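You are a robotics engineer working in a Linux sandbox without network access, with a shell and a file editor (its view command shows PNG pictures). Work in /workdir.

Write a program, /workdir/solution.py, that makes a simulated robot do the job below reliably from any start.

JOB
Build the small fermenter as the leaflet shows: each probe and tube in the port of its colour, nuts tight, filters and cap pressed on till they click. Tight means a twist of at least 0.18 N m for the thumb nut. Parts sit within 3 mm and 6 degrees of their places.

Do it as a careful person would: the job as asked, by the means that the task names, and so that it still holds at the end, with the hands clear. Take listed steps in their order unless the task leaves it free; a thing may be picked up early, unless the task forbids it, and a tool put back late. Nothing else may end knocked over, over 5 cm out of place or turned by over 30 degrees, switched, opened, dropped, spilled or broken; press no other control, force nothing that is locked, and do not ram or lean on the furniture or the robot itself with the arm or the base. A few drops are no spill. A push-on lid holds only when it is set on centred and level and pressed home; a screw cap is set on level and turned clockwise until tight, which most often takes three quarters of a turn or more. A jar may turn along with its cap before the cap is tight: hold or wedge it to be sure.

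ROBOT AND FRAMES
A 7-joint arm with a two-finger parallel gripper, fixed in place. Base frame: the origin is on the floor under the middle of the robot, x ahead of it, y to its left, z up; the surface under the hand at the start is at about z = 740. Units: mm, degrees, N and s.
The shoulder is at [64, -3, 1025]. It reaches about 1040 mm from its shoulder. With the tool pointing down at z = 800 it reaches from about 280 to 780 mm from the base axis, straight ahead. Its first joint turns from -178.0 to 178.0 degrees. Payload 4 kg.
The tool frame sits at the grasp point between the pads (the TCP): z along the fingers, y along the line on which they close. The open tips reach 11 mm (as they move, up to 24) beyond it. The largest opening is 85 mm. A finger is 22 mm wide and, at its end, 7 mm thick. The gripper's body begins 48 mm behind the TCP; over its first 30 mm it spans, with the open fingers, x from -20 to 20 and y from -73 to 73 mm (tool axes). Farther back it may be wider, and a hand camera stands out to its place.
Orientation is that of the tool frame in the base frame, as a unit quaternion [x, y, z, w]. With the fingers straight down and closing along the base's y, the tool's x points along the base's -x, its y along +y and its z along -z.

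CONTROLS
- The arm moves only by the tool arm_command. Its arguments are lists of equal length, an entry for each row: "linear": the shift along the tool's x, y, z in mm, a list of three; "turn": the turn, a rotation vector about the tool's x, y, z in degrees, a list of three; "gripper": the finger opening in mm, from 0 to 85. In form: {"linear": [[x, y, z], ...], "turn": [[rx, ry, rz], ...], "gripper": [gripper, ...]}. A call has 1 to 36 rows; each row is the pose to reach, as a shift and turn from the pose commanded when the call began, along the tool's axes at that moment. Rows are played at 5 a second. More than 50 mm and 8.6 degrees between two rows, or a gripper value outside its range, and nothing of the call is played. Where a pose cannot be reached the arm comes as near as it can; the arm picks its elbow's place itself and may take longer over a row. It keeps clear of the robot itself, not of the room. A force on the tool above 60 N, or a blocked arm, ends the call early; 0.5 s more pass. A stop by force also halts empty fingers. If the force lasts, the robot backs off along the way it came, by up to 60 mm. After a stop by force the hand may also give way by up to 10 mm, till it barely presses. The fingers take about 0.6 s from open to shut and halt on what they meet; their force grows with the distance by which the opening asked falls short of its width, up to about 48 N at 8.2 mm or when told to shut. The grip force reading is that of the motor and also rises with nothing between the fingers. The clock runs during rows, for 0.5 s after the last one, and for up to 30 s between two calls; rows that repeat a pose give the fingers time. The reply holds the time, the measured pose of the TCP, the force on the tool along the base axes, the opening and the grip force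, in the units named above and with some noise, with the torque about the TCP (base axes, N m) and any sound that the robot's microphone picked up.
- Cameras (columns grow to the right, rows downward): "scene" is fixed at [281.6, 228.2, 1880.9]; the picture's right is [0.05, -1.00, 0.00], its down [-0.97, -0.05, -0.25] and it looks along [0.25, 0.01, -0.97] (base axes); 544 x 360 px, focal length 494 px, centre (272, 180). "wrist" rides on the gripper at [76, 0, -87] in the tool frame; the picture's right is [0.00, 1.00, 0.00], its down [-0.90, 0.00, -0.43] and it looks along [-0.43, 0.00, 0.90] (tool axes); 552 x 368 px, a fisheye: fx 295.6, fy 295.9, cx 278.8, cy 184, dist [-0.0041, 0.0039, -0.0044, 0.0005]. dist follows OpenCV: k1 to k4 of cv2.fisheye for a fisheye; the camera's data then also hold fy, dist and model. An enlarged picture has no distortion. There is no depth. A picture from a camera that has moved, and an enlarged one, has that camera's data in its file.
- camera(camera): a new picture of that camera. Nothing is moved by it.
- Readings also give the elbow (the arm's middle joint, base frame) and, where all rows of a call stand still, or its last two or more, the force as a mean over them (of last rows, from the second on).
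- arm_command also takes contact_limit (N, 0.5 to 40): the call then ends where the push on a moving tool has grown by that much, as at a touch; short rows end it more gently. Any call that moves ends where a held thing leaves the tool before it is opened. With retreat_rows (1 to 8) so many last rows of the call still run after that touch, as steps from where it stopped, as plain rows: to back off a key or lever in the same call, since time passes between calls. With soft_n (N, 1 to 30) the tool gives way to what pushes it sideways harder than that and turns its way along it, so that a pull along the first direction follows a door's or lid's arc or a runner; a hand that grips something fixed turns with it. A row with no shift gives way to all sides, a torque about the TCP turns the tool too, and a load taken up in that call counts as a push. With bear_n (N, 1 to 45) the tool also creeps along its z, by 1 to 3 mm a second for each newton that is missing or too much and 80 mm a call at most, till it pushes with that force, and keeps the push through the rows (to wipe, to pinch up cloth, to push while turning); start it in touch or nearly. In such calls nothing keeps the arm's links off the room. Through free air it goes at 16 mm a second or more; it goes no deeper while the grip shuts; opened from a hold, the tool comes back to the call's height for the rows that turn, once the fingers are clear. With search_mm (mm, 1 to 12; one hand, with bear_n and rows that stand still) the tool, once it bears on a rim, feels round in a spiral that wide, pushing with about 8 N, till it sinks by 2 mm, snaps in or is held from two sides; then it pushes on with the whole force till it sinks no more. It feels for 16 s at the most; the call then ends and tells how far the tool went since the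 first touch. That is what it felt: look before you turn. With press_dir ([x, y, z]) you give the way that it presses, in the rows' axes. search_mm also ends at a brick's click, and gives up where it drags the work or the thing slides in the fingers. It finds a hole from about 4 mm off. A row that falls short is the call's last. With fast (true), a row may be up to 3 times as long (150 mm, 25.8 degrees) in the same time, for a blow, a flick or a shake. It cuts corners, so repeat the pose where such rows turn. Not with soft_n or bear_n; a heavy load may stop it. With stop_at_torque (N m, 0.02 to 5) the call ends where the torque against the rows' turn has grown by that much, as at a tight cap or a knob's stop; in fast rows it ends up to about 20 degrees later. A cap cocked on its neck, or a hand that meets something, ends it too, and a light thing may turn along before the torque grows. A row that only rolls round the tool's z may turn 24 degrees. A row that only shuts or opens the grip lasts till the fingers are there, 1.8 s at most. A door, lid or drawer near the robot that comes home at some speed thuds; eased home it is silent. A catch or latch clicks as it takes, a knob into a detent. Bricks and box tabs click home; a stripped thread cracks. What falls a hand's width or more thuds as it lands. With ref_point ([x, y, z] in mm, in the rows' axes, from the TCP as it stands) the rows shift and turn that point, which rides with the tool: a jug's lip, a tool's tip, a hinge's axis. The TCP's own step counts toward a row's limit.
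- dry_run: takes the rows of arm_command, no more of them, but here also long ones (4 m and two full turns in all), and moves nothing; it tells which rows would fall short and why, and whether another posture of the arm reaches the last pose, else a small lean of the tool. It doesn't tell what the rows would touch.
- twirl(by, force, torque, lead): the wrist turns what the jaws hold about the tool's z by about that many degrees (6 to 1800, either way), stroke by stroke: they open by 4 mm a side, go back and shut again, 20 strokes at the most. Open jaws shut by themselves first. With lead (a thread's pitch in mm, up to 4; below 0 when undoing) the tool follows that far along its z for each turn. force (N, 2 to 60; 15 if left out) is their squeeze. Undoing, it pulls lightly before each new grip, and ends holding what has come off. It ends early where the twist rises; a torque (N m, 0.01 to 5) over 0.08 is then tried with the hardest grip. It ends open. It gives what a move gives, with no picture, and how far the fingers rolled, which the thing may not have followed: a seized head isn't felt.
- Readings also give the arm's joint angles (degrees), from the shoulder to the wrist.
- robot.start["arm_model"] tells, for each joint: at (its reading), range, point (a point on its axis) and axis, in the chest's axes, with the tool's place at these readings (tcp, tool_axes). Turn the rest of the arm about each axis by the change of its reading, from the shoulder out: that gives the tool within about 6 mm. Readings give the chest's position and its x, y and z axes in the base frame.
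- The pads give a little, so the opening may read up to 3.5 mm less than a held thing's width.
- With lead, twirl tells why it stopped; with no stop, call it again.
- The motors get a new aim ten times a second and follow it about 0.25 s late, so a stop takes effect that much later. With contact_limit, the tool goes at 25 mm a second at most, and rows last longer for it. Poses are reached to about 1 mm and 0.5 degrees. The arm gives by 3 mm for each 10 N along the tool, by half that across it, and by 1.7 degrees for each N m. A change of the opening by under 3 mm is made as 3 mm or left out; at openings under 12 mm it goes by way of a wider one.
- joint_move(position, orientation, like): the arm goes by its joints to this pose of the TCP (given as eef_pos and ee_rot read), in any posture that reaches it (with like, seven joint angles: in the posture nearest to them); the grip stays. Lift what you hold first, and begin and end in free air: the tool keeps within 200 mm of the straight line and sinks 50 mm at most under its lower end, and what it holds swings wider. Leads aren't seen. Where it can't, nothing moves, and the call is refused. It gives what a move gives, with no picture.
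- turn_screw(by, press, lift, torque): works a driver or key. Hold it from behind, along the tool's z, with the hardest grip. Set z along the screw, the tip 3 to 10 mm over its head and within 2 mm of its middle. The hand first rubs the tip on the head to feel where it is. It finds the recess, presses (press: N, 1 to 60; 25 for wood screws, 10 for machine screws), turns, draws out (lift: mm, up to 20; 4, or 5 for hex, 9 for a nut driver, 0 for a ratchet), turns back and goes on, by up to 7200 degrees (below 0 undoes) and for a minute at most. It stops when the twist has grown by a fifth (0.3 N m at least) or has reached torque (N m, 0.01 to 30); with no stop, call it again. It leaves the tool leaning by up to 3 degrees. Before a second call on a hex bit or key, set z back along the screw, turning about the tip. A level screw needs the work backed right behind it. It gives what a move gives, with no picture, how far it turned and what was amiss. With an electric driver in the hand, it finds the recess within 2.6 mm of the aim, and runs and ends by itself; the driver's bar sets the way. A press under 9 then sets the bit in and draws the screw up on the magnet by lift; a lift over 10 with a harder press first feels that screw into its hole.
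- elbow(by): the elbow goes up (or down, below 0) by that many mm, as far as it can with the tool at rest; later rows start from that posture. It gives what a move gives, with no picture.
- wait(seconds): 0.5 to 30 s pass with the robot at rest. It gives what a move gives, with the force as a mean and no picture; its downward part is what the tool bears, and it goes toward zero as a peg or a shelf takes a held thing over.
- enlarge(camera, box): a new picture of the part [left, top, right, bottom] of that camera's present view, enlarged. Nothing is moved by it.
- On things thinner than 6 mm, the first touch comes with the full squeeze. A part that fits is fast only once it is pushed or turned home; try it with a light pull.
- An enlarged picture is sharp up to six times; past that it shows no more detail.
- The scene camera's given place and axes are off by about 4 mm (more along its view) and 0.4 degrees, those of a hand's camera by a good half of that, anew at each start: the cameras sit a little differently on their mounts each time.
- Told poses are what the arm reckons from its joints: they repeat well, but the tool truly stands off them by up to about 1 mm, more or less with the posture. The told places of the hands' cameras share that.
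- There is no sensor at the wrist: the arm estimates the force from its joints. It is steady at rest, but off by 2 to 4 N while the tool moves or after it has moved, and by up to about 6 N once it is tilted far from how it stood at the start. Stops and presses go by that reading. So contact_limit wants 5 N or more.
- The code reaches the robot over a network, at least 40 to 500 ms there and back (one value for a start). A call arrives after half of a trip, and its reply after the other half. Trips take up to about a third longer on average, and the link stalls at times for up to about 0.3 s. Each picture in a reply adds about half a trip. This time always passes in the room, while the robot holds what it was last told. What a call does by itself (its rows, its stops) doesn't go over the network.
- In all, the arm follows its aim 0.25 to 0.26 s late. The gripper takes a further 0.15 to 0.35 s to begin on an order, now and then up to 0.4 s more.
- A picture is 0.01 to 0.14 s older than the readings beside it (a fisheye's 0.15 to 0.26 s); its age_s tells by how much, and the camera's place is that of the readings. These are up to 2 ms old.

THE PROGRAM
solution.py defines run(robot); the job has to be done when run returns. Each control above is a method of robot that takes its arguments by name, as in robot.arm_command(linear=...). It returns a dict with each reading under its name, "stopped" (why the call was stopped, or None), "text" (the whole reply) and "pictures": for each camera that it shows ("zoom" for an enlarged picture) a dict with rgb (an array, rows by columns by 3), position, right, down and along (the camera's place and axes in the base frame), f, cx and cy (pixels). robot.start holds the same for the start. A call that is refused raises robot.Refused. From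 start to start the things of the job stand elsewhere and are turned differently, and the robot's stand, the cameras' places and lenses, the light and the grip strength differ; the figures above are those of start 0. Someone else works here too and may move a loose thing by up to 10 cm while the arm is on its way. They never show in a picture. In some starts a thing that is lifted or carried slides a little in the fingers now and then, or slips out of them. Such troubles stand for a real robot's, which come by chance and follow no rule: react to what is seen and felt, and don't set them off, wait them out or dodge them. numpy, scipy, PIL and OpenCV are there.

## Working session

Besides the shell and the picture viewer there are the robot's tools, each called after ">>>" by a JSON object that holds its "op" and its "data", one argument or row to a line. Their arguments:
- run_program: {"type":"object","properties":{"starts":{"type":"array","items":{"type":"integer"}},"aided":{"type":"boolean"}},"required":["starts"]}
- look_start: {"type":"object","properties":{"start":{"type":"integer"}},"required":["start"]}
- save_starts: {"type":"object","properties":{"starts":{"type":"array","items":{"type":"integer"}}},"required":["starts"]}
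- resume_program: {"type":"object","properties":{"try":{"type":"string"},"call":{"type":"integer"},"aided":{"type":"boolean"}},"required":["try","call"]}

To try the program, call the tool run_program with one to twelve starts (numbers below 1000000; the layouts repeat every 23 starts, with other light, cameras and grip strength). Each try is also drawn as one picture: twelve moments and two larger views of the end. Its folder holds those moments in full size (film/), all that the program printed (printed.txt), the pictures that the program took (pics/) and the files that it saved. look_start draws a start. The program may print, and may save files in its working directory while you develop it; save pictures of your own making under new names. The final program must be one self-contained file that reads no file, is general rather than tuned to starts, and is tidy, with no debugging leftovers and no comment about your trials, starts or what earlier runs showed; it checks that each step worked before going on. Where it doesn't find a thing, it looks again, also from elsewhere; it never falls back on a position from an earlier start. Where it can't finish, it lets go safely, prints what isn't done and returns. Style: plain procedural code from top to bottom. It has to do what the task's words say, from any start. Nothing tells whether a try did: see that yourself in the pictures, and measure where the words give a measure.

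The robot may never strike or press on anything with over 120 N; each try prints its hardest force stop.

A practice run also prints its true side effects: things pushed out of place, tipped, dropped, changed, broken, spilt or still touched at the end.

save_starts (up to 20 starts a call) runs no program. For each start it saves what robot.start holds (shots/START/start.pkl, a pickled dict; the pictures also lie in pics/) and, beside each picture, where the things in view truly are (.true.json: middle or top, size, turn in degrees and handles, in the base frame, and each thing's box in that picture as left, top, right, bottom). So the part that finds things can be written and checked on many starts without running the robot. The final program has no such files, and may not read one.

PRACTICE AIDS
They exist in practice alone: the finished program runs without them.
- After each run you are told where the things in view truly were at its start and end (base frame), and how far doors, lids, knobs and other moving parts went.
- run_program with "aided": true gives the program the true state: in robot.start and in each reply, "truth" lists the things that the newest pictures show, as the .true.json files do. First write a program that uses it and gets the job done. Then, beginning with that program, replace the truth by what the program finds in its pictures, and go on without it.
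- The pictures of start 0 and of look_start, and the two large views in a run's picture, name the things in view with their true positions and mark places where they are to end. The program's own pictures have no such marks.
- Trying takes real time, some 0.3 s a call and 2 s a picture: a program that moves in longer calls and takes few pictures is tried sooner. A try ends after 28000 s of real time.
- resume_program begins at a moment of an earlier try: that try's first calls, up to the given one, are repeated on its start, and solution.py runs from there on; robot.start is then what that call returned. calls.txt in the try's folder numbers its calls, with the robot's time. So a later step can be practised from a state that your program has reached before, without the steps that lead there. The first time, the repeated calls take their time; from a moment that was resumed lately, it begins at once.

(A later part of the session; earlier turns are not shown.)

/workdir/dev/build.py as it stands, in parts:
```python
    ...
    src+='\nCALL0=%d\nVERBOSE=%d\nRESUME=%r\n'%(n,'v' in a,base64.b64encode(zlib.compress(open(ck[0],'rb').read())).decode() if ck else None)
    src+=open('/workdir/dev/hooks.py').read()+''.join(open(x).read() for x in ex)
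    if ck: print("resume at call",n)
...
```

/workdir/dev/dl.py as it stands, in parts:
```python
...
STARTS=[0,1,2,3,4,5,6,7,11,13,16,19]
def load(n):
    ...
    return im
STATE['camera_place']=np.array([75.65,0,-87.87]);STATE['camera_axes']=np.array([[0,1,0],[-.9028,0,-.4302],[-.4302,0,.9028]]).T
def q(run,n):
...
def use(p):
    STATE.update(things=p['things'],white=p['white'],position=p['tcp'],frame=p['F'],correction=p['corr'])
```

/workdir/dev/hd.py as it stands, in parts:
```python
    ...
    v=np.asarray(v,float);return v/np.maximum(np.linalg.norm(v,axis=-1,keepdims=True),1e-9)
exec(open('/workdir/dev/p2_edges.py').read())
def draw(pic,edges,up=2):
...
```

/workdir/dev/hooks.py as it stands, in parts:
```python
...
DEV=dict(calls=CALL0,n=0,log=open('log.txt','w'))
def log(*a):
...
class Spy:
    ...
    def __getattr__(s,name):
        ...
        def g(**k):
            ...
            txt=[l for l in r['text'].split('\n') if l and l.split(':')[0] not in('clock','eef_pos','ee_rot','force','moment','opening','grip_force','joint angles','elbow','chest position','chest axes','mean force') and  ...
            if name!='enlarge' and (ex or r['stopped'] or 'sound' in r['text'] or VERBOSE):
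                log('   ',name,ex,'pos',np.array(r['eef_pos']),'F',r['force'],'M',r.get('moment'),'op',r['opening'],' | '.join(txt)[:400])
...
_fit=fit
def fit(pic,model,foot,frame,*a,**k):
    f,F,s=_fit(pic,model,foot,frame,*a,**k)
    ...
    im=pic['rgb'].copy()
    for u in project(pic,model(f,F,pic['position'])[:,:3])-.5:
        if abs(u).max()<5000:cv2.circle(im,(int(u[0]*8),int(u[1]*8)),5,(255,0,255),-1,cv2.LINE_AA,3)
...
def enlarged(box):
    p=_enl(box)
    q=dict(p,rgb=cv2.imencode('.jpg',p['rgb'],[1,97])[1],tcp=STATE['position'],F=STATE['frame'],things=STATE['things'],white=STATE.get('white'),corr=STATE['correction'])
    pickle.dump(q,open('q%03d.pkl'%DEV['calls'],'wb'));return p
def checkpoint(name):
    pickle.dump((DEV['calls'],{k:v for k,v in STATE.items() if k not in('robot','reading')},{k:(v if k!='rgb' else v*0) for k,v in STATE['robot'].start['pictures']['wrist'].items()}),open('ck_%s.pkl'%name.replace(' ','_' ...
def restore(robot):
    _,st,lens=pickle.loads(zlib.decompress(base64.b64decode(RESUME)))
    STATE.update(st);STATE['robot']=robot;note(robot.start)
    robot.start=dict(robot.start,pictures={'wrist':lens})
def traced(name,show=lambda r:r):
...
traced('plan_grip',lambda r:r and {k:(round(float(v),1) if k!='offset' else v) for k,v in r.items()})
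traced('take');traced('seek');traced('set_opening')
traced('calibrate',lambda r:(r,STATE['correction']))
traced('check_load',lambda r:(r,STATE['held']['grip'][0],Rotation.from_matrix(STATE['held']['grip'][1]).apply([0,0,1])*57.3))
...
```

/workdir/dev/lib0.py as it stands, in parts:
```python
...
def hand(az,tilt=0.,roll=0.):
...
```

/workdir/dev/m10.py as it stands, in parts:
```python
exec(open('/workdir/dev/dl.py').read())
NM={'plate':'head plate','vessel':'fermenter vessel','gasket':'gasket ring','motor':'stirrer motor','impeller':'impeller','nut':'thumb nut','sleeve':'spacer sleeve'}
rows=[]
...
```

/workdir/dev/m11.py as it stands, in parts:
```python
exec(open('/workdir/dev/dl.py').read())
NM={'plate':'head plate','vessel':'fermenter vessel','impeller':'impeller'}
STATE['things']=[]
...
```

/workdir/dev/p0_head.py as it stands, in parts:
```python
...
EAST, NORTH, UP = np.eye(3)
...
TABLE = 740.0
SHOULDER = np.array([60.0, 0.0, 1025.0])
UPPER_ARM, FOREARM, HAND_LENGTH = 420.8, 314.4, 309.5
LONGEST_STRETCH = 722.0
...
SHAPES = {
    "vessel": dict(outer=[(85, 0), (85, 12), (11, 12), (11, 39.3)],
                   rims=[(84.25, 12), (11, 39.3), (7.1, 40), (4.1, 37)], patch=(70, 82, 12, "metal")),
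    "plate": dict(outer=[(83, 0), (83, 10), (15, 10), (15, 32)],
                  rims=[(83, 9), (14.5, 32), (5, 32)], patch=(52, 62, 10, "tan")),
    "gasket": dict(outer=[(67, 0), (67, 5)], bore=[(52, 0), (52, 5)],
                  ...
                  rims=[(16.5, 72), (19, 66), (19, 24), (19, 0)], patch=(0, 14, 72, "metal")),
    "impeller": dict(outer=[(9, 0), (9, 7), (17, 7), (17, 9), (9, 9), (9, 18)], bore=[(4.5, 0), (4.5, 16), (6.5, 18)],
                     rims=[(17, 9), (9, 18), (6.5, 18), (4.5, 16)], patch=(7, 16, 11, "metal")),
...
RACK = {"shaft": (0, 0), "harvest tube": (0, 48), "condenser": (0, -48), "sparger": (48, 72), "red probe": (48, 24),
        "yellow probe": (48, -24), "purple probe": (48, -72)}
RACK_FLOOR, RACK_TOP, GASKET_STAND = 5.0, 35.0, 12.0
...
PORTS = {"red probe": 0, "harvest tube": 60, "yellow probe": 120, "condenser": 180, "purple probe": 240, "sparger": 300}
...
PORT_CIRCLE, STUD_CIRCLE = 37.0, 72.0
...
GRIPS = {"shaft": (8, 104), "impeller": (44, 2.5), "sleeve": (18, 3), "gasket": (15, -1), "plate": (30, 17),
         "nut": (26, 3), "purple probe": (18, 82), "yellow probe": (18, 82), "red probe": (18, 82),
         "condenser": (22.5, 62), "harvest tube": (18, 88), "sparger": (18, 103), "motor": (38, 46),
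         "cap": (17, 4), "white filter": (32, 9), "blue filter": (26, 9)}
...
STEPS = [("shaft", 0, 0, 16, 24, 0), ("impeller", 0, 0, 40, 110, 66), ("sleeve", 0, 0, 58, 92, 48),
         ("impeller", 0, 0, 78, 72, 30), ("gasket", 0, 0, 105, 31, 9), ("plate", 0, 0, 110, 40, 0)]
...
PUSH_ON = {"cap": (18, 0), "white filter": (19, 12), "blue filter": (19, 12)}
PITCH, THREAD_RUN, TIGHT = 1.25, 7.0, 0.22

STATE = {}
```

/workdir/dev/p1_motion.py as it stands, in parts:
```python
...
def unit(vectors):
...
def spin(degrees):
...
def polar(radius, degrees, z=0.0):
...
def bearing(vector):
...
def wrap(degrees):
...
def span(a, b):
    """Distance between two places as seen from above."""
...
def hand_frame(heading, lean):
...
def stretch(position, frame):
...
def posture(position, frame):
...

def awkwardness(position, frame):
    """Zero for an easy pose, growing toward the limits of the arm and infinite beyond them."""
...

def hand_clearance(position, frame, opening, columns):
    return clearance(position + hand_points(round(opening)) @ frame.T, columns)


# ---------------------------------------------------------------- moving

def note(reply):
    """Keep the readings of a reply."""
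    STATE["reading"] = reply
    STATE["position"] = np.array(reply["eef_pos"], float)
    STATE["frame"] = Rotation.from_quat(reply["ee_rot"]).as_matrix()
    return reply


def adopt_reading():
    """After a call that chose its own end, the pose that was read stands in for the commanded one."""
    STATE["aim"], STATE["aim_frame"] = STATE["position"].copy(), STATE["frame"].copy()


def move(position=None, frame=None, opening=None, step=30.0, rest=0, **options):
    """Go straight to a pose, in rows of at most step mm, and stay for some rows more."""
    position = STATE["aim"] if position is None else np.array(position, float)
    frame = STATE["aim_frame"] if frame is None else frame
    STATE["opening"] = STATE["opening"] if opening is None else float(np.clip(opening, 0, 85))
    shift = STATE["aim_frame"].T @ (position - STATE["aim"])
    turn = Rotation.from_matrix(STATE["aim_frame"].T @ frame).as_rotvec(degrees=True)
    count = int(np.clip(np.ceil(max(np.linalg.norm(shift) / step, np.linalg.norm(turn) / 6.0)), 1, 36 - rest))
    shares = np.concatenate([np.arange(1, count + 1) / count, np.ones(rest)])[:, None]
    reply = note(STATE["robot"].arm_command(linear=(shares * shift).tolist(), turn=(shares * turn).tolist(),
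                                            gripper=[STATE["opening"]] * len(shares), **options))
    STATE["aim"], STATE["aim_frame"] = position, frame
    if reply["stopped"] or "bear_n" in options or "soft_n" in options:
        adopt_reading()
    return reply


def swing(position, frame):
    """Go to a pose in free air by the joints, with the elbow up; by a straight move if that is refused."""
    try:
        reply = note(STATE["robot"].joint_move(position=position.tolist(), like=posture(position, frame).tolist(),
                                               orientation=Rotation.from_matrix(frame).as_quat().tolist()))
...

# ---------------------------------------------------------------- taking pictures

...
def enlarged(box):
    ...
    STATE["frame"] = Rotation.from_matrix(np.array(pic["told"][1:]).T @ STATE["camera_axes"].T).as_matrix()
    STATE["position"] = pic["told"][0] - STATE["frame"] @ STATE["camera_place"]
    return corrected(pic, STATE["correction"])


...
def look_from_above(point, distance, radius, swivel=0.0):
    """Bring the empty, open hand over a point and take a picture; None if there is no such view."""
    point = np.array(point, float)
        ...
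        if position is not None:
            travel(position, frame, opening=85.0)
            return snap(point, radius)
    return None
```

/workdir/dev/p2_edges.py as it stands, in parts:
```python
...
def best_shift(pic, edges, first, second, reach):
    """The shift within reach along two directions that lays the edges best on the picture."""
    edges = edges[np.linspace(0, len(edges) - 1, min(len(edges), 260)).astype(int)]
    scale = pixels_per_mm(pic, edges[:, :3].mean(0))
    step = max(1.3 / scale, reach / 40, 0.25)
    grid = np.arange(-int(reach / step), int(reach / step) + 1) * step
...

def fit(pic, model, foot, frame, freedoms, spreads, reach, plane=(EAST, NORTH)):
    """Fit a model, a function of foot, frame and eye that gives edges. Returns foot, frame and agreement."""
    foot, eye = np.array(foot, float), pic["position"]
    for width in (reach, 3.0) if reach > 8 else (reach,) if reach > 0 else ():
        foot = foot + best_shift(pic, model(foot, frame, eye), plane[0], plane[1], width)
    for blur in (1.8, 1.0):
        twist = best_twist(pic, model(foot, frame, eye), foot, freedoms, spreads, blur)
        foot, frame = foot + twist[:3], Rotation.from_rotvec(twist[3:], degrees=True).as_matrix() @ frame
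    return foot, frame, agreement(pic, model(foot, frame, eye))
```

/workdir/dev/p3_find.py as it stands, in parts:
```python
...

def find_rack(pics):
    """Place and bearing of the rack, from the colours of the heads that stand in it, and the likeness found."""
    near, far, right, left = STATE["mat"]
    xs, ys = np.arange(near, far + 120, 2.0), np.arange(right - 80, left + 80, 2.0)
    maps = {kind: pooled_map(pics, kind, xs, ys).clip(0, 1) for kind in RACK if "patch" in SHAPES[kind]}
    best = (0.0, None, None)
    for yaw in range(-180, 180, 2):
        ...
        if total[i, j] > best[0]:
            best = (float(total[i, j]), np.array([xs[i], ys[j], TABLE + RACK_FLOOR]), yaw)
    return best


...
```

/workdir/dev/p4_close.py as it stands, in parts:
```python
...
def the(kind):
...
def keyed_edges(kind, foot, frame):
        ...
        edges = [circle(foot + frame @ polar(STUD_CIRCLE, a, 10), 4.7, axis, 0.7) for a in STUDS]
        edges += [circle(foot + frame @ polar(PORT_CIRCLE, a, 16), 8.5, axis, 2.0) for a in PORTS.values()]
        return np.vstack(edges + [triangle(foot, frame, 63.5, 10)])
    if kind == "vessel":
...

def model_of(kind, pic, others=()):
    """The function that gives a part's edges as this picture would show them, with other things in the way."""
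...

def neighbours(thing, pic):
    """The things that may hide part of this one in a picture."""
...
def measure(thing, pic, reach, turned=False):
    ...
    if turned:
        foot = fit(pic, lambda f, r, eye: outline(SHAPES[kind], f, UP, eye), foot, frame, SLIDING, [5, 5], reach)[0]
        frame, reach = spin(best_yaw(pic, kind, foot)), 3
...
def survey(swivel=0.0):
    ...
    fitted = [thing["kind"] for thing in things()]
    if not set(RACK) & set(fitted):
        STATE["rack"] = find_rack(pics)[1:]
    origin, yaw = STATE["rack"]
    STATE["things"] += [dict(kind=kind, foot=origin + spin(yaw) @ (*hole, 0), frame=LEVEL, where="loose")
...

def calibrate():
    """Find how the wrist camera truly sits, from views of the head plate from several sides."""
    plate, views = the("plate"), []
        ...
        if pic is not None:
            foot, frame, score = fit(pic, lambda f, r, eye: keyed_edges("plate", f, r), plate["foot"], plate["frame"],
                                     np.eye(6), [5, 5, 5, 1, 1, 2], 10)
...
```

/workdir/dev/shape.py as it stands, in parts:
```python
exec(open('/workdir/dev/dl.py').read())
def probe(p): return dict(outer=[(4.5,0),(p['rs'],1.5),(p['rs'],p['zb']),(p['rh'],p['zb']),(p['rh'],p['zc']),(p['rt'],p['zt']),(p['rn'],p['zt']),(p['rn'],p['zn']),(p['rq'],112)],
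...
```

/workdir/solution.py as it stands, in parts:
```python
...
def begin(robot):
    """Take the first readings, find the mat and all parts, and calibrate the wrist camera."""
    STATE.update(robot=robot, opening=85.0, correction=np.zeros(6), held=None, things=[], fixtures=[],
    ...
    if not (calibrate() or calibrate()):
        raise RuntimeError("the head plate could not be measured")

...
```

```bash
cd /workdir && cp -r dev /tmp/dev_backup_ctx3 && python - <<'E'
s=open('dev/p0_head.py').read()
s=s.replace('''outer=[(83, 0), (83, 10), (15, 10), (15, 32)],
                  rims=[(83, 9), (14.5, 32), (5, 32)]''','''outer=[(82.5, 0), (82.5, 10), (15, 10), (15, 32)],
                  rims=[(82.5, 10), (14.5, 32), (5, 32)]''')
s=s.replace("PITCH, THREAD_RUN, TIGHT = 1.25, 7.0, 0.22\n","PITCH, THREAD_RUN, TIGHT = 1.25, 7.0, 0.22\nHOVER = 22.0\nLEANS = (0, 5, 10, -8, 15, 20, -16, 25, 30, 35, 40)\n")
open('dev/p0_head.py','w').write(s)

s=open('dev/p1_motion.py').read()
s=s.replace('''def awkwardness(position, frame):''','''def pose_of(joints):
    """The pose for joint angles, with the elbow straight up."""
    upper = Rotation.from_euler("ZY", joints[:2], degrees=True).as_matrix()
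    forearm = upper @ Rotation.from_euler("y", joints[3], degrees=True).as_matrix()
    frame = forearm @ Rotation.from_euler("ZYZ", joints[4:] * [-1, 1, -1], degrees=True).as_matrix() @ spin(180)
    return SHOULDER + UPPER_ARM * upper[:, 2] + FOREARM * forearm[:, 2] + HAND_LENGTH * frame[:, 2], frame


def awkwardness(position, frame):''')
a=s.index('def hand_clearance');b=s.index('# ---------------------------------------------------------------- taking pictures')
s=s[:a]+'''def hand_clearance(position, frame, opening, columns):
    """The room round the hand at a pose, and round what it holds."""
    points = hand_points(round(opening))
    if STATE["held"]:
        foot, axes = STATE["held"]["grip"]
        skin = [polar(r, a, z) for r, z in SHAPES[STATE["held"]["kind"]]["outer"] for a in range(0, 360, 30)]
        points = np.vstack([points, foot + skin @ axes.T])
    return clearance(position + points @ frame.T, columns)


# ---------------------------------------------------------------- moving

def note(reply):
    """Keep the readings of a reply. Where a call chose its own end, the pose read stands in for the commanded one."""
    STATE["reading"] = reply
    STATE["position"] = np.array(reply["eef_pos"], float)
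    STATE["frame"] = Rotation.from_quat(reply["ee_rot"]).as_matrix()
    STATE["heard"] += " " + str(reply.get("heard") or "")
    if reply["stopped"] or np.linalg.norm(STATE["position"] - STATE["aim"]) > 20:
        STATE["aim"], STATE["aim_frame"] = STATE["position"].copy(), STATE["frame"].copy()
    if STATE["held"] and reply["opening"] < STATE["opening"] + 2.5:
        raise LookupError("the %s slipped out of the fingers" % STATE["held"]["kind"])
    return reply


def play(shifts, turns, **options):
    """Play rows that are given as shifts and rotation vectors along the base axes."""
    axes = STATE["aim_frame"]
    reply = STATE["robot"].arm_command(linear=(shifts @ axes).tolist(), turn=(turns @ axes).tolist(),
                                       gripper=[STATE["opening"]] * len(shifts), **options)
    STATE["aim"] = STATE["aim"] + shifts[-1]
    STATE["aim_frame"] = Rotation.from_rotvec(turns[-1], degrees=True).as_matrix() @ axes
    return note(reply)


def move(position=None, frame=None, opening=None, step=30.0, rest=0, **options):
    """Go straight to a pose, in rows of at most step mm, and stay for some rows more."""
    shift = np.zeros(3) if position is None else position - STATE["aim"]
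    turn = np.zeros(3) if frame is None else Rotation.from_matrix(frame @ STATE["aim_frame"].T).as_rotvec(degrees=True)
    STATE["opening"] = STATE["opening"] if opening is None else float(np.clip(opening, 0, 85))
    count = int(np.clip(np.ceil(max(np.linalg.norm(shift) / step, np.linalg.norm(turn) / 6.0)), 1, 36 - rest))
    shares = np.concatenate([np.arange(1, count + 1) / count, np.ones(rest)])[:, None]
    return play(shares * shift, shares * turn, **options)


def turn_about(point, degrees, sink=0.0, **options):
    """Turn the hand about the upright line through a point, and let it sink meanwhile."""
    count = max(1, int(np.ceil(abs(degrees) / 8.4)))
    shares, arm = np.arange(1, count + 1) / count, STATE["aim"] - point
    shifts = np.array([spin(share * degrees) @ arm - arm - share * sink * UP for share in shares])
    return play(shifts, shares[:, None] * degrees * UP, **options)


def swing(position, frame):
    """Go to a pose in free air by the joints, with the elbow up; by a straight move if that is refused."""
    try:
        reply = STATE["robot"].joint_move(position=position.tolist(), like=posture(position, frame).tolist(),
                                          orientation=Rotation.from_matrix(frame).as_quat().tolist())
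    except STATE["robot"].Refused:
        return move(position, frame, step=40.0)
    STATE["aim"], STATE["aim_frame"] = position, frame
    return note(reply)


def gate(position, frame, height):
    """The place at travelling height over a position, drawn toward the robot as far as reach demands."""
    place = np.array([position[0], position[1], max(height, position[2])])
    inward = -unit((place - HAND_LENGTH * frame[:, 2] - SHOULDER) * [1, 1, 0])
    for _ in range(60):
        if stretch(place, frame) > max(700.0, min(stretch(position, frame), LONGEST_STRETCH)):
            place = place + 5 * inward
    return place


def gates(position, frame):
    """The two ends of a swing from here to a pose, as low as is safe."""
    columns = obstacles()
    lowest = max([TABLE + 140] + [column[4] for column in columns]) + 70
    for height in np.arange(lowest, TABLE + 520, 25.0):
        start, end = gate(STATE["aim"], STATE["aim_frame"], height), gate(position, frame, height)
        way = [pose_of(q) for q in np.linspace(posture(start, STATE["aim_frame"]), posture(end, frame), 14)]
        rooms = [hand_clearance(*pose, STATE["opening"], columns) for pose in way]
        floor = min(hand_clearance(*pose, STATE["opening"], [(0, 0, 0, 2000, lowest - 70)]) for pose in way[::13])
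        if min(rooms) > 22 and floor > 22:
            break
    return start, end


def travel(position, frame, opening=None):
    """Rise over everything on the mat, swing across and come down to a pose."""
    position = np.array(position, float)
    for _ in range(3):
        start, end = gates(position, frame)
        if np.linalg.norm(start - STATE["aim"]) > 3:
            move(start, step=40.0)
        swing(end, frame)
        if np.linalg.norm(STATE["position"] - end) < 10:
            if opening is not None and abs(opening - STATE["opening"]) > 0.5:
                move(opening=opening, rest=2)
            move(position, frame, step=35.0, rest=2)
            if np.linalg.norm(STATE["position"] - position) < 6:
                return
        move(gates(*STATE["park"])[0], step=30.0)
        swing(*STATE["park"])
    raise RuntimeError("the arm did not get where it was sent")


'''+s[b:]
s=s.replace('''    """Bring the empty, open hand over a point and take a picture; None if there is no such view."""''','''    """Bring the hand over a point and take a picture; None if there is no such view."""''')
s=s.replace('''            travel(position, frame, opening=85.0)
            return snap(point, radius)''','''            travel(position, frame, opening=None if STATE["held"] else 85.0)
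            return snap(point, radius)''')
s=s.replace('''    STATE["position"] = pic["told"][0] - STATE["frame"] @ STATE["camera_place"]
''','''    STATE["position"] = pic["told"][0] - STATE["frame"] @ STATE["camera_place"]
    follow_hand()
''')
open('dev/p1_motion.py','w').write(s)

s=open('dev/p4_close.py').read()
s=s.replace('''        edges += [circle(foot + frame @ polar(PORT_CIRCLE, a, 16), 8.5, axis, 2.0) for a in PORTS.values()]
''','''        edges += [circle(foot + frame @ polar(PORT_CIRCLE, a, z), r, axis, 2.5) for a in PORTS.values()
                  for r, z in ((8.5, 16), (12.05, 15.5))]
''')
a=s.index('def model_of');b=s.index('def neighbours')
s=s[:a]+'''def seen_edges(kind, foot, frame, pic, others=()):
    """A part's edges as this picture would show them, with the hand and other things in the way."""
    eye, shape = pic["position"], SHAPES[kind]
    edges = outline(shape, foot, frame[:, 2], eye)
    if kind in KEYED:
        edges = np.vstack([edges, unhidden(keyed_edges(kind, foot, frame), eye, [(shape, foot, frame[:, 2])])])
    if kind in RACK and the(kind)["where"] == "loose":
        edges = edges[edges[:, 2] > TABLE + RACK_TOP]
    edges = unhidden(edges, eye, [(SHAPES[t["kind"]], t["foot"], t["frame"][:, 2]) for t in others])
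    if len(edges) and (kind != pic["held"] or radius_of(kind) > 30):
        edges = edges[sample(fingers_mask(pic), project(pic, edges[:, :3])) > 0.5]
    return edges


def model_of(kind, pic, others=()):
    return lambda foot, frame: seen_edges(kind, foot, frame, pic, others)


'''+s[b:]
s=s.replace("lambda f, r, eye: outline(SHAPES[kind], f, UP, eye), foot, frame, SLIDING, [5, 5], reach)[0]","lambda f, r: outline(SHAPES[kind], f, UP, pic[\"position\"]), foot, frame, SLIDING, [5, 5], reach)[0]")
s=s.replace('lambda f, r, eye: keyed_edges("plate", f, r)','lambda f, r: keyed_edges("plate", f, r)')
s=s.replace('''    if not set(RACK) & set(fitted):
        STATE["rack"] = find_rack(pics)[1:]
''','''    if len(set(RACK) - set(fitted)) > 1:
        STATE["rack"] = find_rack(pics, [kind for kind in RACK if kind not in fitted and kind != "shaft"])
''')
s=s.replace('''def calibrate():''','''def shift_assembly(base, foot, frame):
    """Move the vessel and all that is fitted to it, so that one of them, the base, gets a new pose."""
    turn, origin = frame @ base["frame"].T, base["foot"]
    for thing in things(where=("fitted",)):
        thing.update(foot=foot + turn @ (thing["foot"] - origin), frame=turn @ thing["frame"])


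def resight(pic):
    """Measure anew where the vessel stands, by itself and its head plate; false if it isn't seen there."""
    vessel = the("vessel")
    edges = np.vstack([seen_edges(t["kind"], t["foot"], t["frame"], pic, neighbours(t, pic))
                       for t in [vessel] + things("plate", ("fitted",))])
    places, directions = (edges[:, :3] - vessel["foot"]) @ vessel["frame"], edges[:, 3:] @ vessel["frame"]
    foot, frame, score = fit(pic, lambda f, r: np.hstack([f + places @ r.T, directions @ r.T]), vessel["foot"],
                             vessel["frame"], SLIDING_AND_TURNING, [4, 4, 2], 4)
    if score < 0.3 or len(edges) < 40:
        return False
    shift_assembly(vessel, foot, frame)
    return True


def find_assembly():
    """Look at the vessel from above; if it isn't where it was, look round for it, from several sides."""
    vessel = the("vessel")
    base = (things("plate", ("fitted",)) + [vessel])[0]
    for swivel in (0, 50, -50, 25):
        pic = look_from_above(at(vessel, (0, 0, 100)), 330 if STATE["held"] else 240, 105, swivel)
        if pic and resight(pic):
            return
        pic = look_from_above(at(vessel, (0, 0, 60)), 400, 220, swivel)
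        foot, frame, score = measure(base, pic, 115, turned=True) if pic else (None, None, 0.0)
        if score > 0.3:
            shift_assembly(base, foot, frame)
    raise RuntimeError("the vessel was not found")


def calibrate():''')
open('dev/p4_close.py','w').write(s)

s=open('dev/p3_find.py').read()
s=s.replace('''def find_rack(pics):
    """Place and bearing of the rack, from the colours of the heads that stand in it, and the likeness found."""''','''def find_rack(pics, kinds):
    """Place and bearing of the rack, from the colours of the heads that stand in it."""''')
s=s.replace('''for kind in RACK if "patch" in SHAPES[kind]}
    best = (0.0, None, None)''','''for kind in kinds}
    best = (-1.0, None, None)''').replace('''TABLE + RACK_FLOOR]), yaw)
    return best
''','''TABLE + RACK_FLOOR]), yaw)
    return best[1:]
''')
open('dev/p3_find.py','w').write(s)

s=open('dev/p2_edges.py').read()
a=s.index('def fit(')
s=s[:a]+'''def fit(pic, model, foot, frame, freedoms, spreads, reach, plane=(EAST, NORTH)):
    """Fit a model, a function of foot and frame that gives edges. Returns foot, frame and agreement."""
    foot = np.array(foot, float)
    for width in (reach, 3.0) if reach > 8 else (reach,) if reach > 0 else ():
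        foot = foot + best_shift(pic, model(foot, frame), plane[0], plane[1], width)
    for blur in (1.8, 1.0):
        twist = best_twist(pic, model(foot, frame), foot, freedoms, spreads, blur)
        foot, frame = foot + twist[:3], Rotation.from_rotvec(twist[3:], degrees=True).as_matrix() @ frame
    return foot, frame, agreement(pic, model(foot, frame))


'''
s=s.replace('''    """The shift within reach along two directions that lays the edges best on the picture."""
''','''    """The shift within reach along two directions that lays the edges best on the picture."""
    if len(edges) < 10:
        return np.zeros(3)
''')
open('dev/p2_edges.py','w').write(s)

s=open('dev/hooks.py').read()
s=s.replace("model(f,F,pic['position'])","model(f,F)")
open('dev/hooks.py','w').write(s)
E
cat > dev/p5_hand.py <<'E'
# ---------------------------------------------------------------- choosing a grip

def grip_pose(kind, foot, heading, lean, offset=(0, 0)):
    """The pose of the hand that holds an upright part there; offset shifts the part along the tool's x and y."""
    width, low = GRIPS[kind]
    frame, slope = hand_frame(heading, lean), np.sin(np.radians(lean))
    across = offset[0] - np.clip(25 * slope, -6.5, 6.5)
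    crossing = low + 11 * abs(slope) + across * slope
    return foot + crossing * UP - frame @ (across, offset[1], tip_depth(width)), frame


def pose_cost(position, frame, opening, rise, columns, wanted=5.0):
    """How poor a pose is, for the arm there and higher up, and for the room that is left round the hand."""
    cost = max(awkwardness(position, frame), awkwardness(position + rise * UP, frame))
    if cost == np.inf:
        return cost
    room = hand_clearance(position, frame, opening, columns)
    return cost + (max(0.0, wanted - room) / 1.2) ** 2 + max(0.0, 15 - room) / 30 if room > 0.5 else np.inf


def plan_grip(thing, seat, rise, fall=0.0, turn=None):
    """The best way to take a part and bring it to a seat that it enters from rise mm higher; None if there is none.

    With fall, the hand may stay up to that far over the seat. With turn, the part has to arrive turned by so much."""
    kind, columns = thing["kind"], obstacles(but=thing)
    width = GRIPS[kind][0]
    headings = np.arange(0, 360, 10.0)
    takes = yaw_of(thing) + 90 + np.arange(0, 360, 60.0) if kind == "impeller" else headings - (turn or 0)
    offsets = [(0, 0)] if kind in KEYED else [(0, 0), (3.5, 0), (-3.5, 0)]
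    offsets = [(0, 59.5), (0, -59.5)] if kind == "gasket" else offsets
    best = dict(cost=np.inf)
    for lean, offset in itertools.product(LEANS, offsets):
        base = (lean / 14) ** 2 + (0.6 if lean < 0 else 0.0) + (offset[0] / 3) ** 2
        if base >= best["cost"]:
            continue
        taking = np.array([pose_cost(*grip_pose(kind, thing["foot"], h, lean, offset), width + 14, 50, columns)
                           for h in takes])
        for height in np.arange(0, fall + 1, 3.0):
            if base + taking.min() + height / 8 >= best["cost"]:
                break
            giving = np.array([pose_cost(*grip_pose(kind, seat + height * UP, h, lean, offset), width + 6,
                                         rise - height, columns) for h in headings])
            i, j = (np.argmin(taking), np.argmin(giving)) if turn is None else [np.argmin(taking + giving)] * 2
            cost = base + taking[i] + giving[j] + height / 8
            if cost < best["cost"]:
                best = dict(cost=cost, lean=lean, offset=offset, take=takes[i], give=headings[j], fall=height)
    return best if best["cost"] < np.inf else None


# ---------------------------------------------------------------- taking, holding and letting go

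def feel(position, frame=None, limit=8.0, step=4.0):
    """Move gently to a pose; true if it is reached without meeting anything."""
    return not move(position, frame, step=step, contact_limit=limit)["stopped"]


def set_opening(opening):
    return move(opening=opening)["opening"]


def follow_hand():
    """Keep the place of the held part up with the hand."""
    thing = STATE["held"]
    if thing:
        thing.update(foot=STATE["position"] + STATE["frame"] @ thing["grip"][0], frame=STATE["frame"] @ thing["grip"][1])


def note_grip(thing, foot, frame):
    thing.update(foot=foot, frame=frame, grip=(STATE["frame"].T @ (foot - STATE["position"]), STATE["frame"].T @ frame))


def take(thing, plan):
    """Go over a part, look at it once more, shut the fingers on it and lift it; false if it is not as planned."""
    kind, before, yaw = thing["kind"], thing["foot"], yaw_of(thing)
    width, low = GRIPS[kind]
    position, frame = grip_pose(kind, before, plan["take"], plan["lean"], plan["offset"])
    over = position + (height_of(kind) - low + 22) * UP
    travel(over, frame, opening=min(85.0, width + 14))
    if not sighted(thing, snap_of(thing, 14), 10, turned=kind == "impeller"):
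        return False
    turned = wrap((yaw_of(thing) - yaw) * 360 / KEYED[kind]) * KEYED[kind] / 360 if kind in KEYED else 0.0
    if span(before, thing["foot"]) > 7 or abs(turned) > 6:
        return False
    middle = at(thing, (0, 0, low + 8))
    home = (np.r_[middle[:2], thing["foot"][2]], plan["take"] + turned, plan["lean"])
    position, frame = grip_pose(kind, *home, plan["offset"])
    move(position + (height_of(kind) - low + 6) * UP, frame, step=10.0)
    if not feel(position, step=5.0) and STATE["position"][2] > position[2] + 2.5:
        move(over, step=15.0)
        return False
    move(position, rest=1)
    if not width - 4.5 < set_opening(width - 10) < width + 2:
        set_opening(width + 14)
        move(over, step=15.0)
        return False
    STATE["held"] = thing
    thing.update(where="held", home=home)
    note_grip(thing, thing["foot"], thing["frame"])
    thing["grip"][0][1] += plan["offset"][1] - (STATE["frame"].T @ (middle - STATE["position"]))[1]
    move(position + (RACK_TOP + 8 if kind in RACK else 25) * UP, step=8.0)
    return True


def check_load():
    """Measure how the held part now sits between the fingers, where it may have slid; false if it isn't seen there."""
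    thing = STATE["held"]
    follow_hand()
    kind = thing["kind"]
    pic = snap(at(thing, (0, 0, height_of(kind) / 2)), max(radius_of(kind), 0.4 * height_of(kind)) + 14)
    model, (x, y, z) = model_of(kind, pic), STATE["frame"].T
    pinch = STATE["position"] + (tip_depth(GRIPS[kind][0]) - 8) * z
    freedoms = [np.r_[axis, 0, 0, 0] for axis in (x, y, z)]
    freedoms += [np.r_[np.cross(np.radians(axis), thing["foot"] - pinch), axis] for axis in (x, y)]
    freedoms += [np.r_[0, 0, 0, UP]] if kind == "plate" else []
    tipping = 1.0 if kind in RACK else 0.3
    firm = fit(pic, model, thing["foot"], thing["frame"], freedoms, [0.5, 0.5, 0.2, tipping, tipping, 1][:len(freedoms)], 0)
    starts = []
    for angle in np.arange(-20, 21, 2.5):
        turn = Rotation.from_rotvec(angle * y, degrees=True).as_matrix()
        foot, frame = pinch + turn @ (firm[0] - pinch), turn @ firm[1]
        edges = model(foot, frame)
        shift = best_shift(pic, edges, x, z, 11)
        starts.append((agreement(pic, edges + np.r_[shift, 0, 0, 0], 1.5) - abs(angle) / 400, foot + shift, frame))
    slid = fit(pic, model, *max(starts, key=lambda start: start[0])[1:], freedoms, [2, 1, 2, 1, 2, 2][:len(freedoms)], 0)
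    foot, frame, score = slid if slid[2] > firm[2] + 0.07 else firm
    if score > 0.3:
        note_grip(thing, foot, frame)
    return score > 0.3


def carrying_pose(foot, heading, lean, yaw=None):
    """The pose of the hand that puts the held part upright on a place."""
    place, axes = STATE["held"]["grip"]
    frame = hand_frame(heading, lean)
    frame = Rotation.align_vectors([UP], [frame @ axes[:, 2]])[0].as_matrix() @ frame
    if yaw is not None:
        frame = spin(yaw - bearing(frame @ axes[:, 0])) @ frame
    return foot - frame @ place, frame


def let_go(where, foot):
    """Open the fingers a little and draw the hand up, clear of the part."""
    follow_hand()
    thing, STATE["held"] = STATE["held"], None
    width, low = GRIPS[thing["kind"]]
    thing.update(where=where, frame=spin(yaw_of(thing)), foot=foot)
    set_opening(width + 6)
    move(gate(STATE["aim"], STATE["aim_frame"], STATE["aim"][2] + height_of(thing["kind"]) - low + 28), step=10.0, rest=1)


def set_down(foot, heading, lean):
    """Stand the held part on a place and let go of it."""
    rise = HOVER + (RACK_TOP if STATE["held"]["kind"] in RACK else 0)
    travel(*carrying_pose(foot + rise * UP, heading, lean))
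    check_load()
    move(*carrying_pose(foot + (rise - 12) * UP, heading, lean), step=8.0)
    feel(*carrying_pose(foot - UP, heading, lean), limit=10.0, step=3.0)
    let_go("loose", foot)


E
cat > dev/p6_job.py <<'E'
# ---------------------------------------------------------------- bringing a part to its seat

def seat_of(step):
    _, angle, radius, height, _, _ = step
    return at(the("vessel"), polar(radius, angle, height))


def snap_assembly():
    return snap(at(the("vessel"), (0, 0, 115 if things("gasket", ("fitted",)) else 75)), 100)


def find_again(thing, attempt):
    """Look for a part round its last place, or else take stock of the whole mat from another side."""
    if attempt % 3 == 2 or not seek(thing):
        survey((0.0, 35.0, -35.0)[attempt % 3])


def turn_plate(plate, step, turn, cost):
    """Set the head plate down turned if that eases its way to the vessel; false if nothing is gained so."""
    best = (cost - 3, None)
    for part in (50, -50, 90, -90, 140, -140):
        first = plan_grip(plate, plate["foot"], HOVER, turn=part)
        second = first and plan_grip(plate, seat_of(step), step[4] + HOVER, turn=turn - part)
        if second and first["cost"] / 2 + second["cost"] < best[0]:
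            best = (first["cost"] / 2 + second["cost"], first)
    if best[1] and take(plate, best[1]):
        set_down(plate["home"][0], best[1]["give"], best[1]["lean"])
    return best[1] is not None


def fetch(step):
    """Take a loose part for a step and lift it. Returns the plan for its grip."""
    kind, _, _, _, mouth, fall = step
    for attempt in range(8):
        for thing in sorted(things(kind, ("loose",)), key=lambda t: span(t["foot"], SHOULDER)):
            turn = yaw_of(the("vessel")) - yaw_of(thing) if kind == "plate" else None
            plan = plan_grip(thing, seat_of(step), mouth + HOVER, fall, turn)
            if plan:
                break
        cost = plan["cost"] if plan else np.inf
        if kind == "plate" and cost > 12 and turn_plate(thing, step, turn, cost):
            plan = None
        if plan and kind == "plate":
            travel(*grip_pose(kind, seat_of(step) + (mouth + HOVER) * UP, plan["give"], plan["lean"]), opening=85.0)
            if not resight(snap_assembly()):
                find_assembly()
        if plan and take(thing, plan):
            return plan
        find_again(thing, attempt)
    raise RuntimeError("the %s could not be taken" % kind)


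def insert(step, plan):
    """Bring the held part over its seat and feel it in, beside the aim too if it jams; true if it went in."""
    kind, mouth, thing = step[0], step[4], STATE["held"]

    def pose(height, aside=np.zeros(3)):
        yaw = yaw_of(the("vessel")) if kind == "plate" else None
        return carrying_pose(seat_of(step) + aside + height * UP, plan["give"], plan["lean"], yaw)

    def height_left():
        follow_hand()
        return thing["foot"][2] - seat_of(step)[2]

    travel(*pose(mouth + HOVER))
    for limit, ring in ((9.0, 0.0), (16.0, 1.4), (16.0, 2.6)):
        check_load()
        if kind != "plate" and not resight(snap_assembly()):
            find_assembly()
            travel(*pose(mouth + HOVER))
        start = mouth + 5
        for aside in [np.zeros(3)] + [polar(ring, a) for a in (0, 180, 60, 240, 120, 300) if ring]:
            move(*pose(start, aside), step=8.0, rest=1)
            feel(*pose(plan["fall"] or -1.2, aside), limit=limit, step=3.0)
            if height_left() < plan["fall"] + 2.0:
                return True
            start = height_left() + 4
            move(*pose(start, aside), step=3.0)
        move(*pose(mouth + HOVER), step=8.0, rest=2)
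    return False


def in_place(thing, pic):
    """Whether a picture shows a fitted part on its seat."""
    kind = thing["kind"]
    foot, frame, score = measure(thing, pic, 2, turned=kind == "impeller")
    return score > 0.3 and span(foot, thing["foot"]) < 2.0 and colour_share(pic, kind, foot, frame) > 0.25


def confirm(thing):
    """Look at a part that has been let go on its seat, from other sides too if need be."""
    if resight(snap_assembly()) and in_place(thing, snap_of(thing, 14)):
        return True
    for swivel in (0, 60, -60):
        pic = look_from_above(at(the("vessel"), (0, 0, 115)), 230, 100, swivel)
        if pic and resight(pic) and in_place(thing, snap_of(thing, 14)):
            return True
    return False


# ---------------------------------------------------------------- tightening and pressing

def plan_strokes(nut, place):
    """The lean, first heading and length of the longest easy clockwise stroke round a nut."""
    columns, outward, best = obstacles(but=nut), bearing(place - SHOULDER), (-np.inf, None)
    for lean in (0, 6, 9, 12, 15, 18, 21, 25):
        ends = []
        for way in (5, -5):
            angle = 0
            while abs(angle) < 145:
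                position, frame = grip_pose("nut", place, outward + angle, lean)
                if stretch(position, frame) > LONGEST_STRETCH - 8 or pose_cost(position, frame, 34, 0, columns, 0) > 12:
                    break
                angle += way
            ends.append(angle - np.sign(way) * 5)
        if ends[0] - ends[1] - 3 * lean > best[0] and ends[0] - ends[1] > 50:
            best = (ends[0] - ends[1] - 3 * lean, (lean, outward + ends[0], ends[0] - ends[1] - 15))
    if best[1] is None:
        raise RuntimeError("a nut is out of reach for turning")
    return best[1]


def twist_about(place):
    """The torque on the hand about the upright line through a place."""
    reading = move(rest=2)
    return float((reading["moment"] + np.cross(STATE["position"] - place, reading["force"]) / 1000)[2])


def tighten(nut):
    """Turn a nut down stroke by stroke, until it has twice in a row resisted with more than the twist asked for."""
    width, low = GRIPS["nut"]
    lean, heading, stroke = plan_strokes(nut, nut["foot"] + (1 - low) * UP)
    position, frame = grip_pose("nut", nut["foot"] + 20 * UP, heading - stroke / 2, lean)
    travel(gate(position, frame, position[2]), frame, opening=width + 8)
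    if not resight(snap_assembly()):
        raise RuntimeError("the vessel was not seen before a nut was turned")
    place = nut["foot"] + (1 - low) * UP
    if not feel(*grip_pose("nut", place, heading - stroke / 2, lean)):
        move(*grip_pose("nut", place, heading - stroke / 2, lean))
    behind, turned, resisted = stroke / 2, 0.0, 0
    while resisted < 2 and turned < 1.7 * 360 * THREAD_RUN / PITCH:
        turn_about(place, behind, -PITCH * behind / 360)
        set_opening(width - 10)
        if turn_about(place, -stroke, PITCH * stroke / 360, stop_at_torque=0.25)["stopped"]:
            turn_about(place, -15)
        twist = twist_about(place)
        set_opening(width + 8)
        twist -= twist_about(place)
        resisted = resisted + 1 if twist > TIGHT else 0
        behind = (heading - bearing(STATE["aim_frame"][:, 0]) + 20) % 360 - 20
        turned += max(behind, 30)
        move(*grip_pose("nut", place + PITCH * (stroke / 2 - behind) / 360 * UP, heading - behind, lean))
    move(gate(STATE["aim"], STATE["aim_frame"], STATE["aim"][2] + 35), step=10.0, rest=1)
    nut["foot"] = nut["foot"] - THREAD_RUN * UP
    if resisted < 2 or not confirm(nut):
        raise RuntimeError("a nut did not come tight on the head plate")


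def clicked():
    return "snap" in STATE["heard"] or "click" in STATE["heard"]


def press_home(thing):
    """Press a cap or a filter down with the finger tips, harder and harder, till it clicks."""
    face, opening = PUSH_ON[thing["kind"]]
    columns, poses = obstacles(but=thing), []
    for lean, heading in itertools.product((0, 6, 10, 14, 20), range(0, 360, 15)):
        frame = hand_frame(heading, lean)
        offset = face * UP - frame @ (-11 if lean else 0, 0, tip_depth(opening))
        poses.append((pose_cost(thing["foot"] + offset, frame, opening, HOVER, columns) + (lean / 8) ** 2, offset, frame))
    for cost, offset, frame in sorted(poses, key=lambda pose: pose[0])[:3]:
        if clicked() or cost == np.inf:
            break
        travel(thing["foot"] + offset + HOVER * UP, frame, opening=opening)
        resight(snap_assembly())
        position = thing["foot"] + offset
        move(position + 9 * UP, step=8.0)
        feel(position - UP, step=3.0)
        free = STATE["reading"]["force"][2] - 4
        for depth in np.arange(3.0, 22.0, 2.0):
            if clicked() or STATE["reading"]["stopped"] and depth > 3 or STATE["reading"]["force"][2] - free > 50:
                break
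            move(position - depth * UP, step=1.0, rest=1)
        move(position + (HOVER + 15) * UP, step=6.0, rest=1)
    thing["foot"] = thing["foot"] - UP
    if not clicked():
        raise RuntimeError("the %s did not click" % thing["kind"])


# ---------------------------------------------------------------- the job

def lose_load():
    """Note that the part has left the fingers; it is to be sought under the place where that happened."""
    follow_hand()
    thing, STATE["held"] = STATE["held"], None
    thing.update(where="loose", foot=np.r_[thing["foot"][:2], floor_of(thing["kind"])], frame=spin(yaw_of(thing)))
    return thing


def install(step):
    """Do one step of the leaflet, anew if the part is lost on the way or won't go in."""
    for attempt in range(5):
        try:
            plan = fetch(step)
            thing, STATE["heard"] = STATE["held"], ""
            if not insert(step, plan):
                set_down(*thing["home"])
                find_assembly()
                continue
        except LookupError:
            find_again(lose_load(), attempt)
            continue
        let_go("fitted", seat_of(step))
        if not confirm(thing):
            print("The %s went in by feel but was not made out on its seat." % step[0])
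        if step[0] == "nut":
            tighten(thing)
        if step[0] in PUSH_ON:
            press_home(thing)
        return
    raise RuntimeError("the %s could not be fitted" % step[0])


def begin(robot):
    """Take the first readings, find the mat and all parts, and calibrate the wrist camera."""
    STATE.update(robot=robot, opening=85.0, correction=np.zeros(6), held=None, things=[], fixtures=[], heard="",
                 mat=(200.0, 740.0, -240.0, 600.0), aim=np.zeros(3), park=(np.array([400.0, 170.0, 1180.0]), hand_frame(0, 26)))
    note(robot.start)
    lens = robot.start["pictures"]["wrist"]
    STATE["camera_place"] = STATE["frame"].T @ (lens["position"] - STATE["position"])
    STATE["camera_axes"] = STATE["frame"].T @ np.array([lens["right"], lens["down"], lens["along"]]).T
    travel(*STATE["park"], opening=85.0)
    find_mat(enlarged((0, 0, *lens["rgb"].shape[1::-1])))
    survey()
    if not (calibrate() or calibrate()):
        raise RuntimeError("the head plate could not be measured")
    the("vessel")["where"] = "fitted"
    find_assembly()


def withdraw():
    """Put back what is still held, and take the hand away."""
    try:
        if STATE["held"]:
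            set_down(*STATE["held"]["home"])
        travel(*STATE["park"])
    except (LookupError, RuntimeError, STATE["robot"].Refused) as trouble:
        print("The hand could not be cleared away:", trouble)


def run(robot):
    left = list(STEPS)
    try:
        begin(robot)
        while left:
            install(left[0])
            left.pop(0)
    except (RuntimeError, robot.Refused) as trouble:
        print("Stopped, as %s. Not done: %s." % (trouble, ", ".join(step[0] for step in left)))
    withdraw()
E
python - <<'E'
s=open('/workdir/dev/hooks.py').read()
s=s.replace("traced('take');","traced('resight');traced('confirm');traced('insert');traced('in_place');traced('twist_about',lambda r:round(r,3));traced('plan_strokes');traced('turn_plate');traced('find_assembly')\ntraced('take');")
s=s.replace("traced('set_opening')","").replace("traced('seek');\n","traced('seek')\n")
s=s.replace("or 'sound' in r['text'] or VERBOSE","or r.get('heard') or VERBOSE")
s=s.replace("    STATE.update(st);STATE['robot']=robot;note(robot.start)","    STATE.update(st);STATE['robot']=robot;STATE.setdefault('heard','');STATE.setdefault('park',(np.array([400.0, 170.0, 1180.0]), hand_frame(0, 26)));note(robot.start)")
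s=s.replace("""            if name!='enlarge' and""","""            if r.get('truth'): DEV['truth']=r['truth']
            if name!='enlarge' and""")
s=s.replace("corr=STATE['correction'])","corr=STATE['correction'],truth=DEV.get('truth'))")
s+='''
_install,_begin,_run=install,begin,run
def install(step):
    i=STEPS.index(step)
    if i<STATE.get('done',0): return
    log('==== step',i,step[0]);_install(step);STATE['done']=i+1;checkpoint('%02d'%i)
    if STOP==i: raise RuntimeError('dev stop')
def begin(robot):
    if RESUME: restore(robot)
    else: _begin(robot);checkpoint('begun')
STOP=None
def run(robot):
    try: _run(Spy(robot))
    except BaseException:
        import traceback;log(traceback.format_exc());raise
    log('END')
'''
open('/workdir/dev/hooks.py','w').write(s)
E
python dev/build.py && python -m pyflakes solution.py 2>&1 | head; cat > dev/plan_test.py <<'E'
exec(open('/workdir/dev/dl.py').read())
import os
for n in [int(a) for a in sys.argv[1:]] or STARTS:
    f='/workdir/data/st%d.pkl'%n
    mat,pics,T=load(n)
    if not os.path.exists(f):
        STATE.update(things=[],fixtures=[],held=None);find_mat(pics[0]);it=iter(pics[1:]);look_from_above=lambda *a:next(it,None)
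        survey();pickle.dump(STATE,open(f,'wb'))
    STATE.update(pickle.load(open(f,'rb')));v=the('vessel');v['where']='fitted'
    NM={'plate':'head plate','vessel':'fermenter vessel','gasket':'gasket ring','motor':'stirrer motor','impeller':'impeller','nut':'thumb nut','sleeve':'spacer sleeve'}
    err=[(t['kind'],round(min(span(t['foot'],x['centre']) for x in T if x['name']==NM[t['kind']]))) for t in STATE['things'] if t['kind'] in NM and any(x['name']==NM[t['kind']] for x in T)]
    out='%2d r%.0f %s\n  '%(n,span(v['foot'],SHOULDER),[e for e in err if e[1]>5]);t0=time.time()
    for step in STEPS:
        kind=step[0]
        for thing in sorted(things(kind,('loose',)),key=lambda t:span(t['foot'],SHOULDER)):
            turn=yaw_of(v)-yaw_of(thing) if kind=='plate' else None
            plan=plan_grip(thing,seat_of(step),step[4]+HOVER,step[5],turn)
            if plan:break
        out+=' %s:'%kind[:3]+('%.0f/%d'%(plan['cost'],plan['lean'])+('f%d'%plan['fall'] if plan['fall'] else '') if plan else 'NONE')
        if kind=='plate' and (not plan or plan['cost']>12):
            take=lambda t,p:globals().__setitem__('out',out+'[stage %.0f/%d]'%(p['cost'],p['lean']))
            out+='' ;r=turn_plate(thing,step,turn,plan['cost'] if plan else np.inf);out+=str(r)
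        thing.update(where='fitted',foot=seat_of(step),frame=v['frame'])
        if kind=='nut':
            try: l,h,s=plan_strokes(thing,thing['foot']-2*UP);out+='(%d,%d)'%(l,s)
            except RuntimeError: out+='(NOSTROKE)'
            thing['foot']=thing['foot']-7*UP
    print(out,'%.0fs'%(time.time()-t0),flush=True)
E
(timeout 560 python dev/plan_test.py 0 1 2 3 4 5 > /tmp/p1.txt 2>&1 &); timeout 560 python dev/plan_test.py 6 7 11 13 16 19; sleep 20; cat /tmp/p1.txt
```

```text
python3.13: No module named pyflakes
 6 r595 [('nut', 318)]
   sha:0/0 imp:6/0f42 sle:16/30f15 imp:1/5f3 gas:2/0f6 pla:2/15 nut:1/-8(0,265) nut:1/10(0,265) nut:NONE(0,265) pur:2/10 yel:1/10 red:1/10 con:0/0 har:5/0 spa:5/10 mot:6/30 cap:1/0 whi:0/5 blu:1/5 25s
 7 r595 [('nut', 140)]
   sha:0/0 imp:6/0f42 sle:3/5f21 imp:1/0f6 gas:2/0f6 pla:1/15 nut:0/0(0,265) nut:0/5(0,265) nut:6/30(0,265) pur:2/15 yel:3/-8 red:2/-8 con:0/0 har:4/0 spa:6/-8 mot:8/35 cap:1/0 whi:14/40 blu:1/5 26s
11 r685 [('nut', 143)]
   sha:1/10 imp:7/10f42 sle:3/10f21 imp:1/10f3 gas:2/0f6 pla:NONE[stage 4/25]True nut:3/15(21,105) nut:1/5(0,265) nut:1/15(15,125) pur:1/10 yel:3/20 red:3/20 con:0/5 har:6/15 spa:7/20 mot:3/20 cap:4/15 whi:0/5 blu:5/15 42s
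13 r600 [('nut', 110)]
   sha:0/5 imp:6/-8f42 sle:3/0f21 imp:1/0f6 gas:1/0f6 pla:0/0 nut:0/0(0,265) nut:0/0(0,265) nut:1/10(0,265) pur:4/25 yel:4/-16 red:4/-16 con:0/5 har:4/0 spa:9/-16 mot:4/25 cap:4/10 whi:0/0 blu:1/5 27s
16 r585 [('nut', 213)]
   sha:0/5 imp:6/-8f42 sle:3/5f21 imp:1/5f3 gas:2/0f6 pla:2/15 nut:1/0(0,265) nut:0/5(0,265) nut:1/15(0,265) pur:3/20 yel:3/20 red:4/-16 con:0/5 har:4/5 spa:10/-16 mot:10/35 cap:3/-8 whi:0/5 blu:1/5 39s
19 r567 [('nut', 246), ('motor', 7)]
   sha:0/0 imp:6/0f42 sle:3/5f21 imp:1/0f6 gas:1/0f6 pla:0/0 nut:0/0(0,265) nut:0/0(6,265) nut:0/0(0,265) pur:4/-16 yel:3/-8 red:3/-16 con:0/0 har:4/0 spa:7/-8 mot:2/20 cap:1/0 whi:0/0 blu:2/-8 29s
 0 r566 [('nut', 105)]
   sha:0/0 imp:6/0f42 sle:4/0f21 imp:1/5f3 gas:2/0f6 pla:1/5 nut:0/0(0,265) nut:0/0(0,265) nut:1/15(0,265) pur:1/10 yel:2/15 red:2/-8 con:0/0 har:4/0 spa:7/-8 mot:13/40 cap:3/-8 whi:3/25 blu:1/5 29s
 1 r562 [('nut', 270)]
   sha:0/0 imp:6/0f42 sle:3/0f21 imp:1/0f6 gas:2/0f6 pla:2/10 nut:1/-8(0,265) nut:0/0(0,265) nut:1/10(0,265) pur:3/-8 yel:4/-16 red:5/-16 con:0/0 har:4/0 spa:11/-16 mot:1/10 cap:2/-8 whi:0/0 blu:1/5 27s
 2 r636 [('nut', 186)]
   sha:0/5 imp:6/0f42 sle:3/0f21 imp:1/5f3 gas:2/0f6 pla:4/20 nut:0/0(0,265) nut:1/10(12,135) nut:0/5(0,265) pur:3/15 yel:3/20 red:3/20 con:1/10 har:4/5 spa:9/20 mot:0/5 cap:1/0 whi:2/15 blu:1/5 31s
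 3 r589 [('nut', 195)]
   sha:0/0 imp:6/0f42 sle:3/5f21 imp:1/5f3 gas:2/0f6 pla:2/10 nut:1/0(0,265) nut:0/0(0,265) nut:0/5(0,265) pur:4/-16 yel:3/-8 red:2/15 con:0/0 har:4/0 spa:5/0 mot:0/0 cap:1/0 whi:0/0 blu:5/25 27s
 4 r585 [('nut', 306)]
   sha:0/0 imp:6/-8f42 sle:3/5f21 imp:1/0f6 gas:2/0f6 pla:0/0 nut:0/0(0,265) nut:2/10(6,265) nut:2/20(0,265) pur:4/-8 yel:3/-8 red:3/-16 con:0/0 har:4/5 spa:7/-8 mot:0/5 cap:1/0 whi:0/0 blu:4/25 35s
 5 r626 [('nut', 120)]
   sha:0/0 imp:6/0f42 sle:3/5f21 imp:1/0f6 gas:1/0f6 pla:1/10 nut:0/0(0,265) nut:2/20(9,145) nut:11/40(0,265) pur:4/20 yel:4/-16 red:7/-16 con:1/5 har:4/0 spa:14/35 mot:0/0 cap:1/0 whi:1/10 blu:1/5 27s
```

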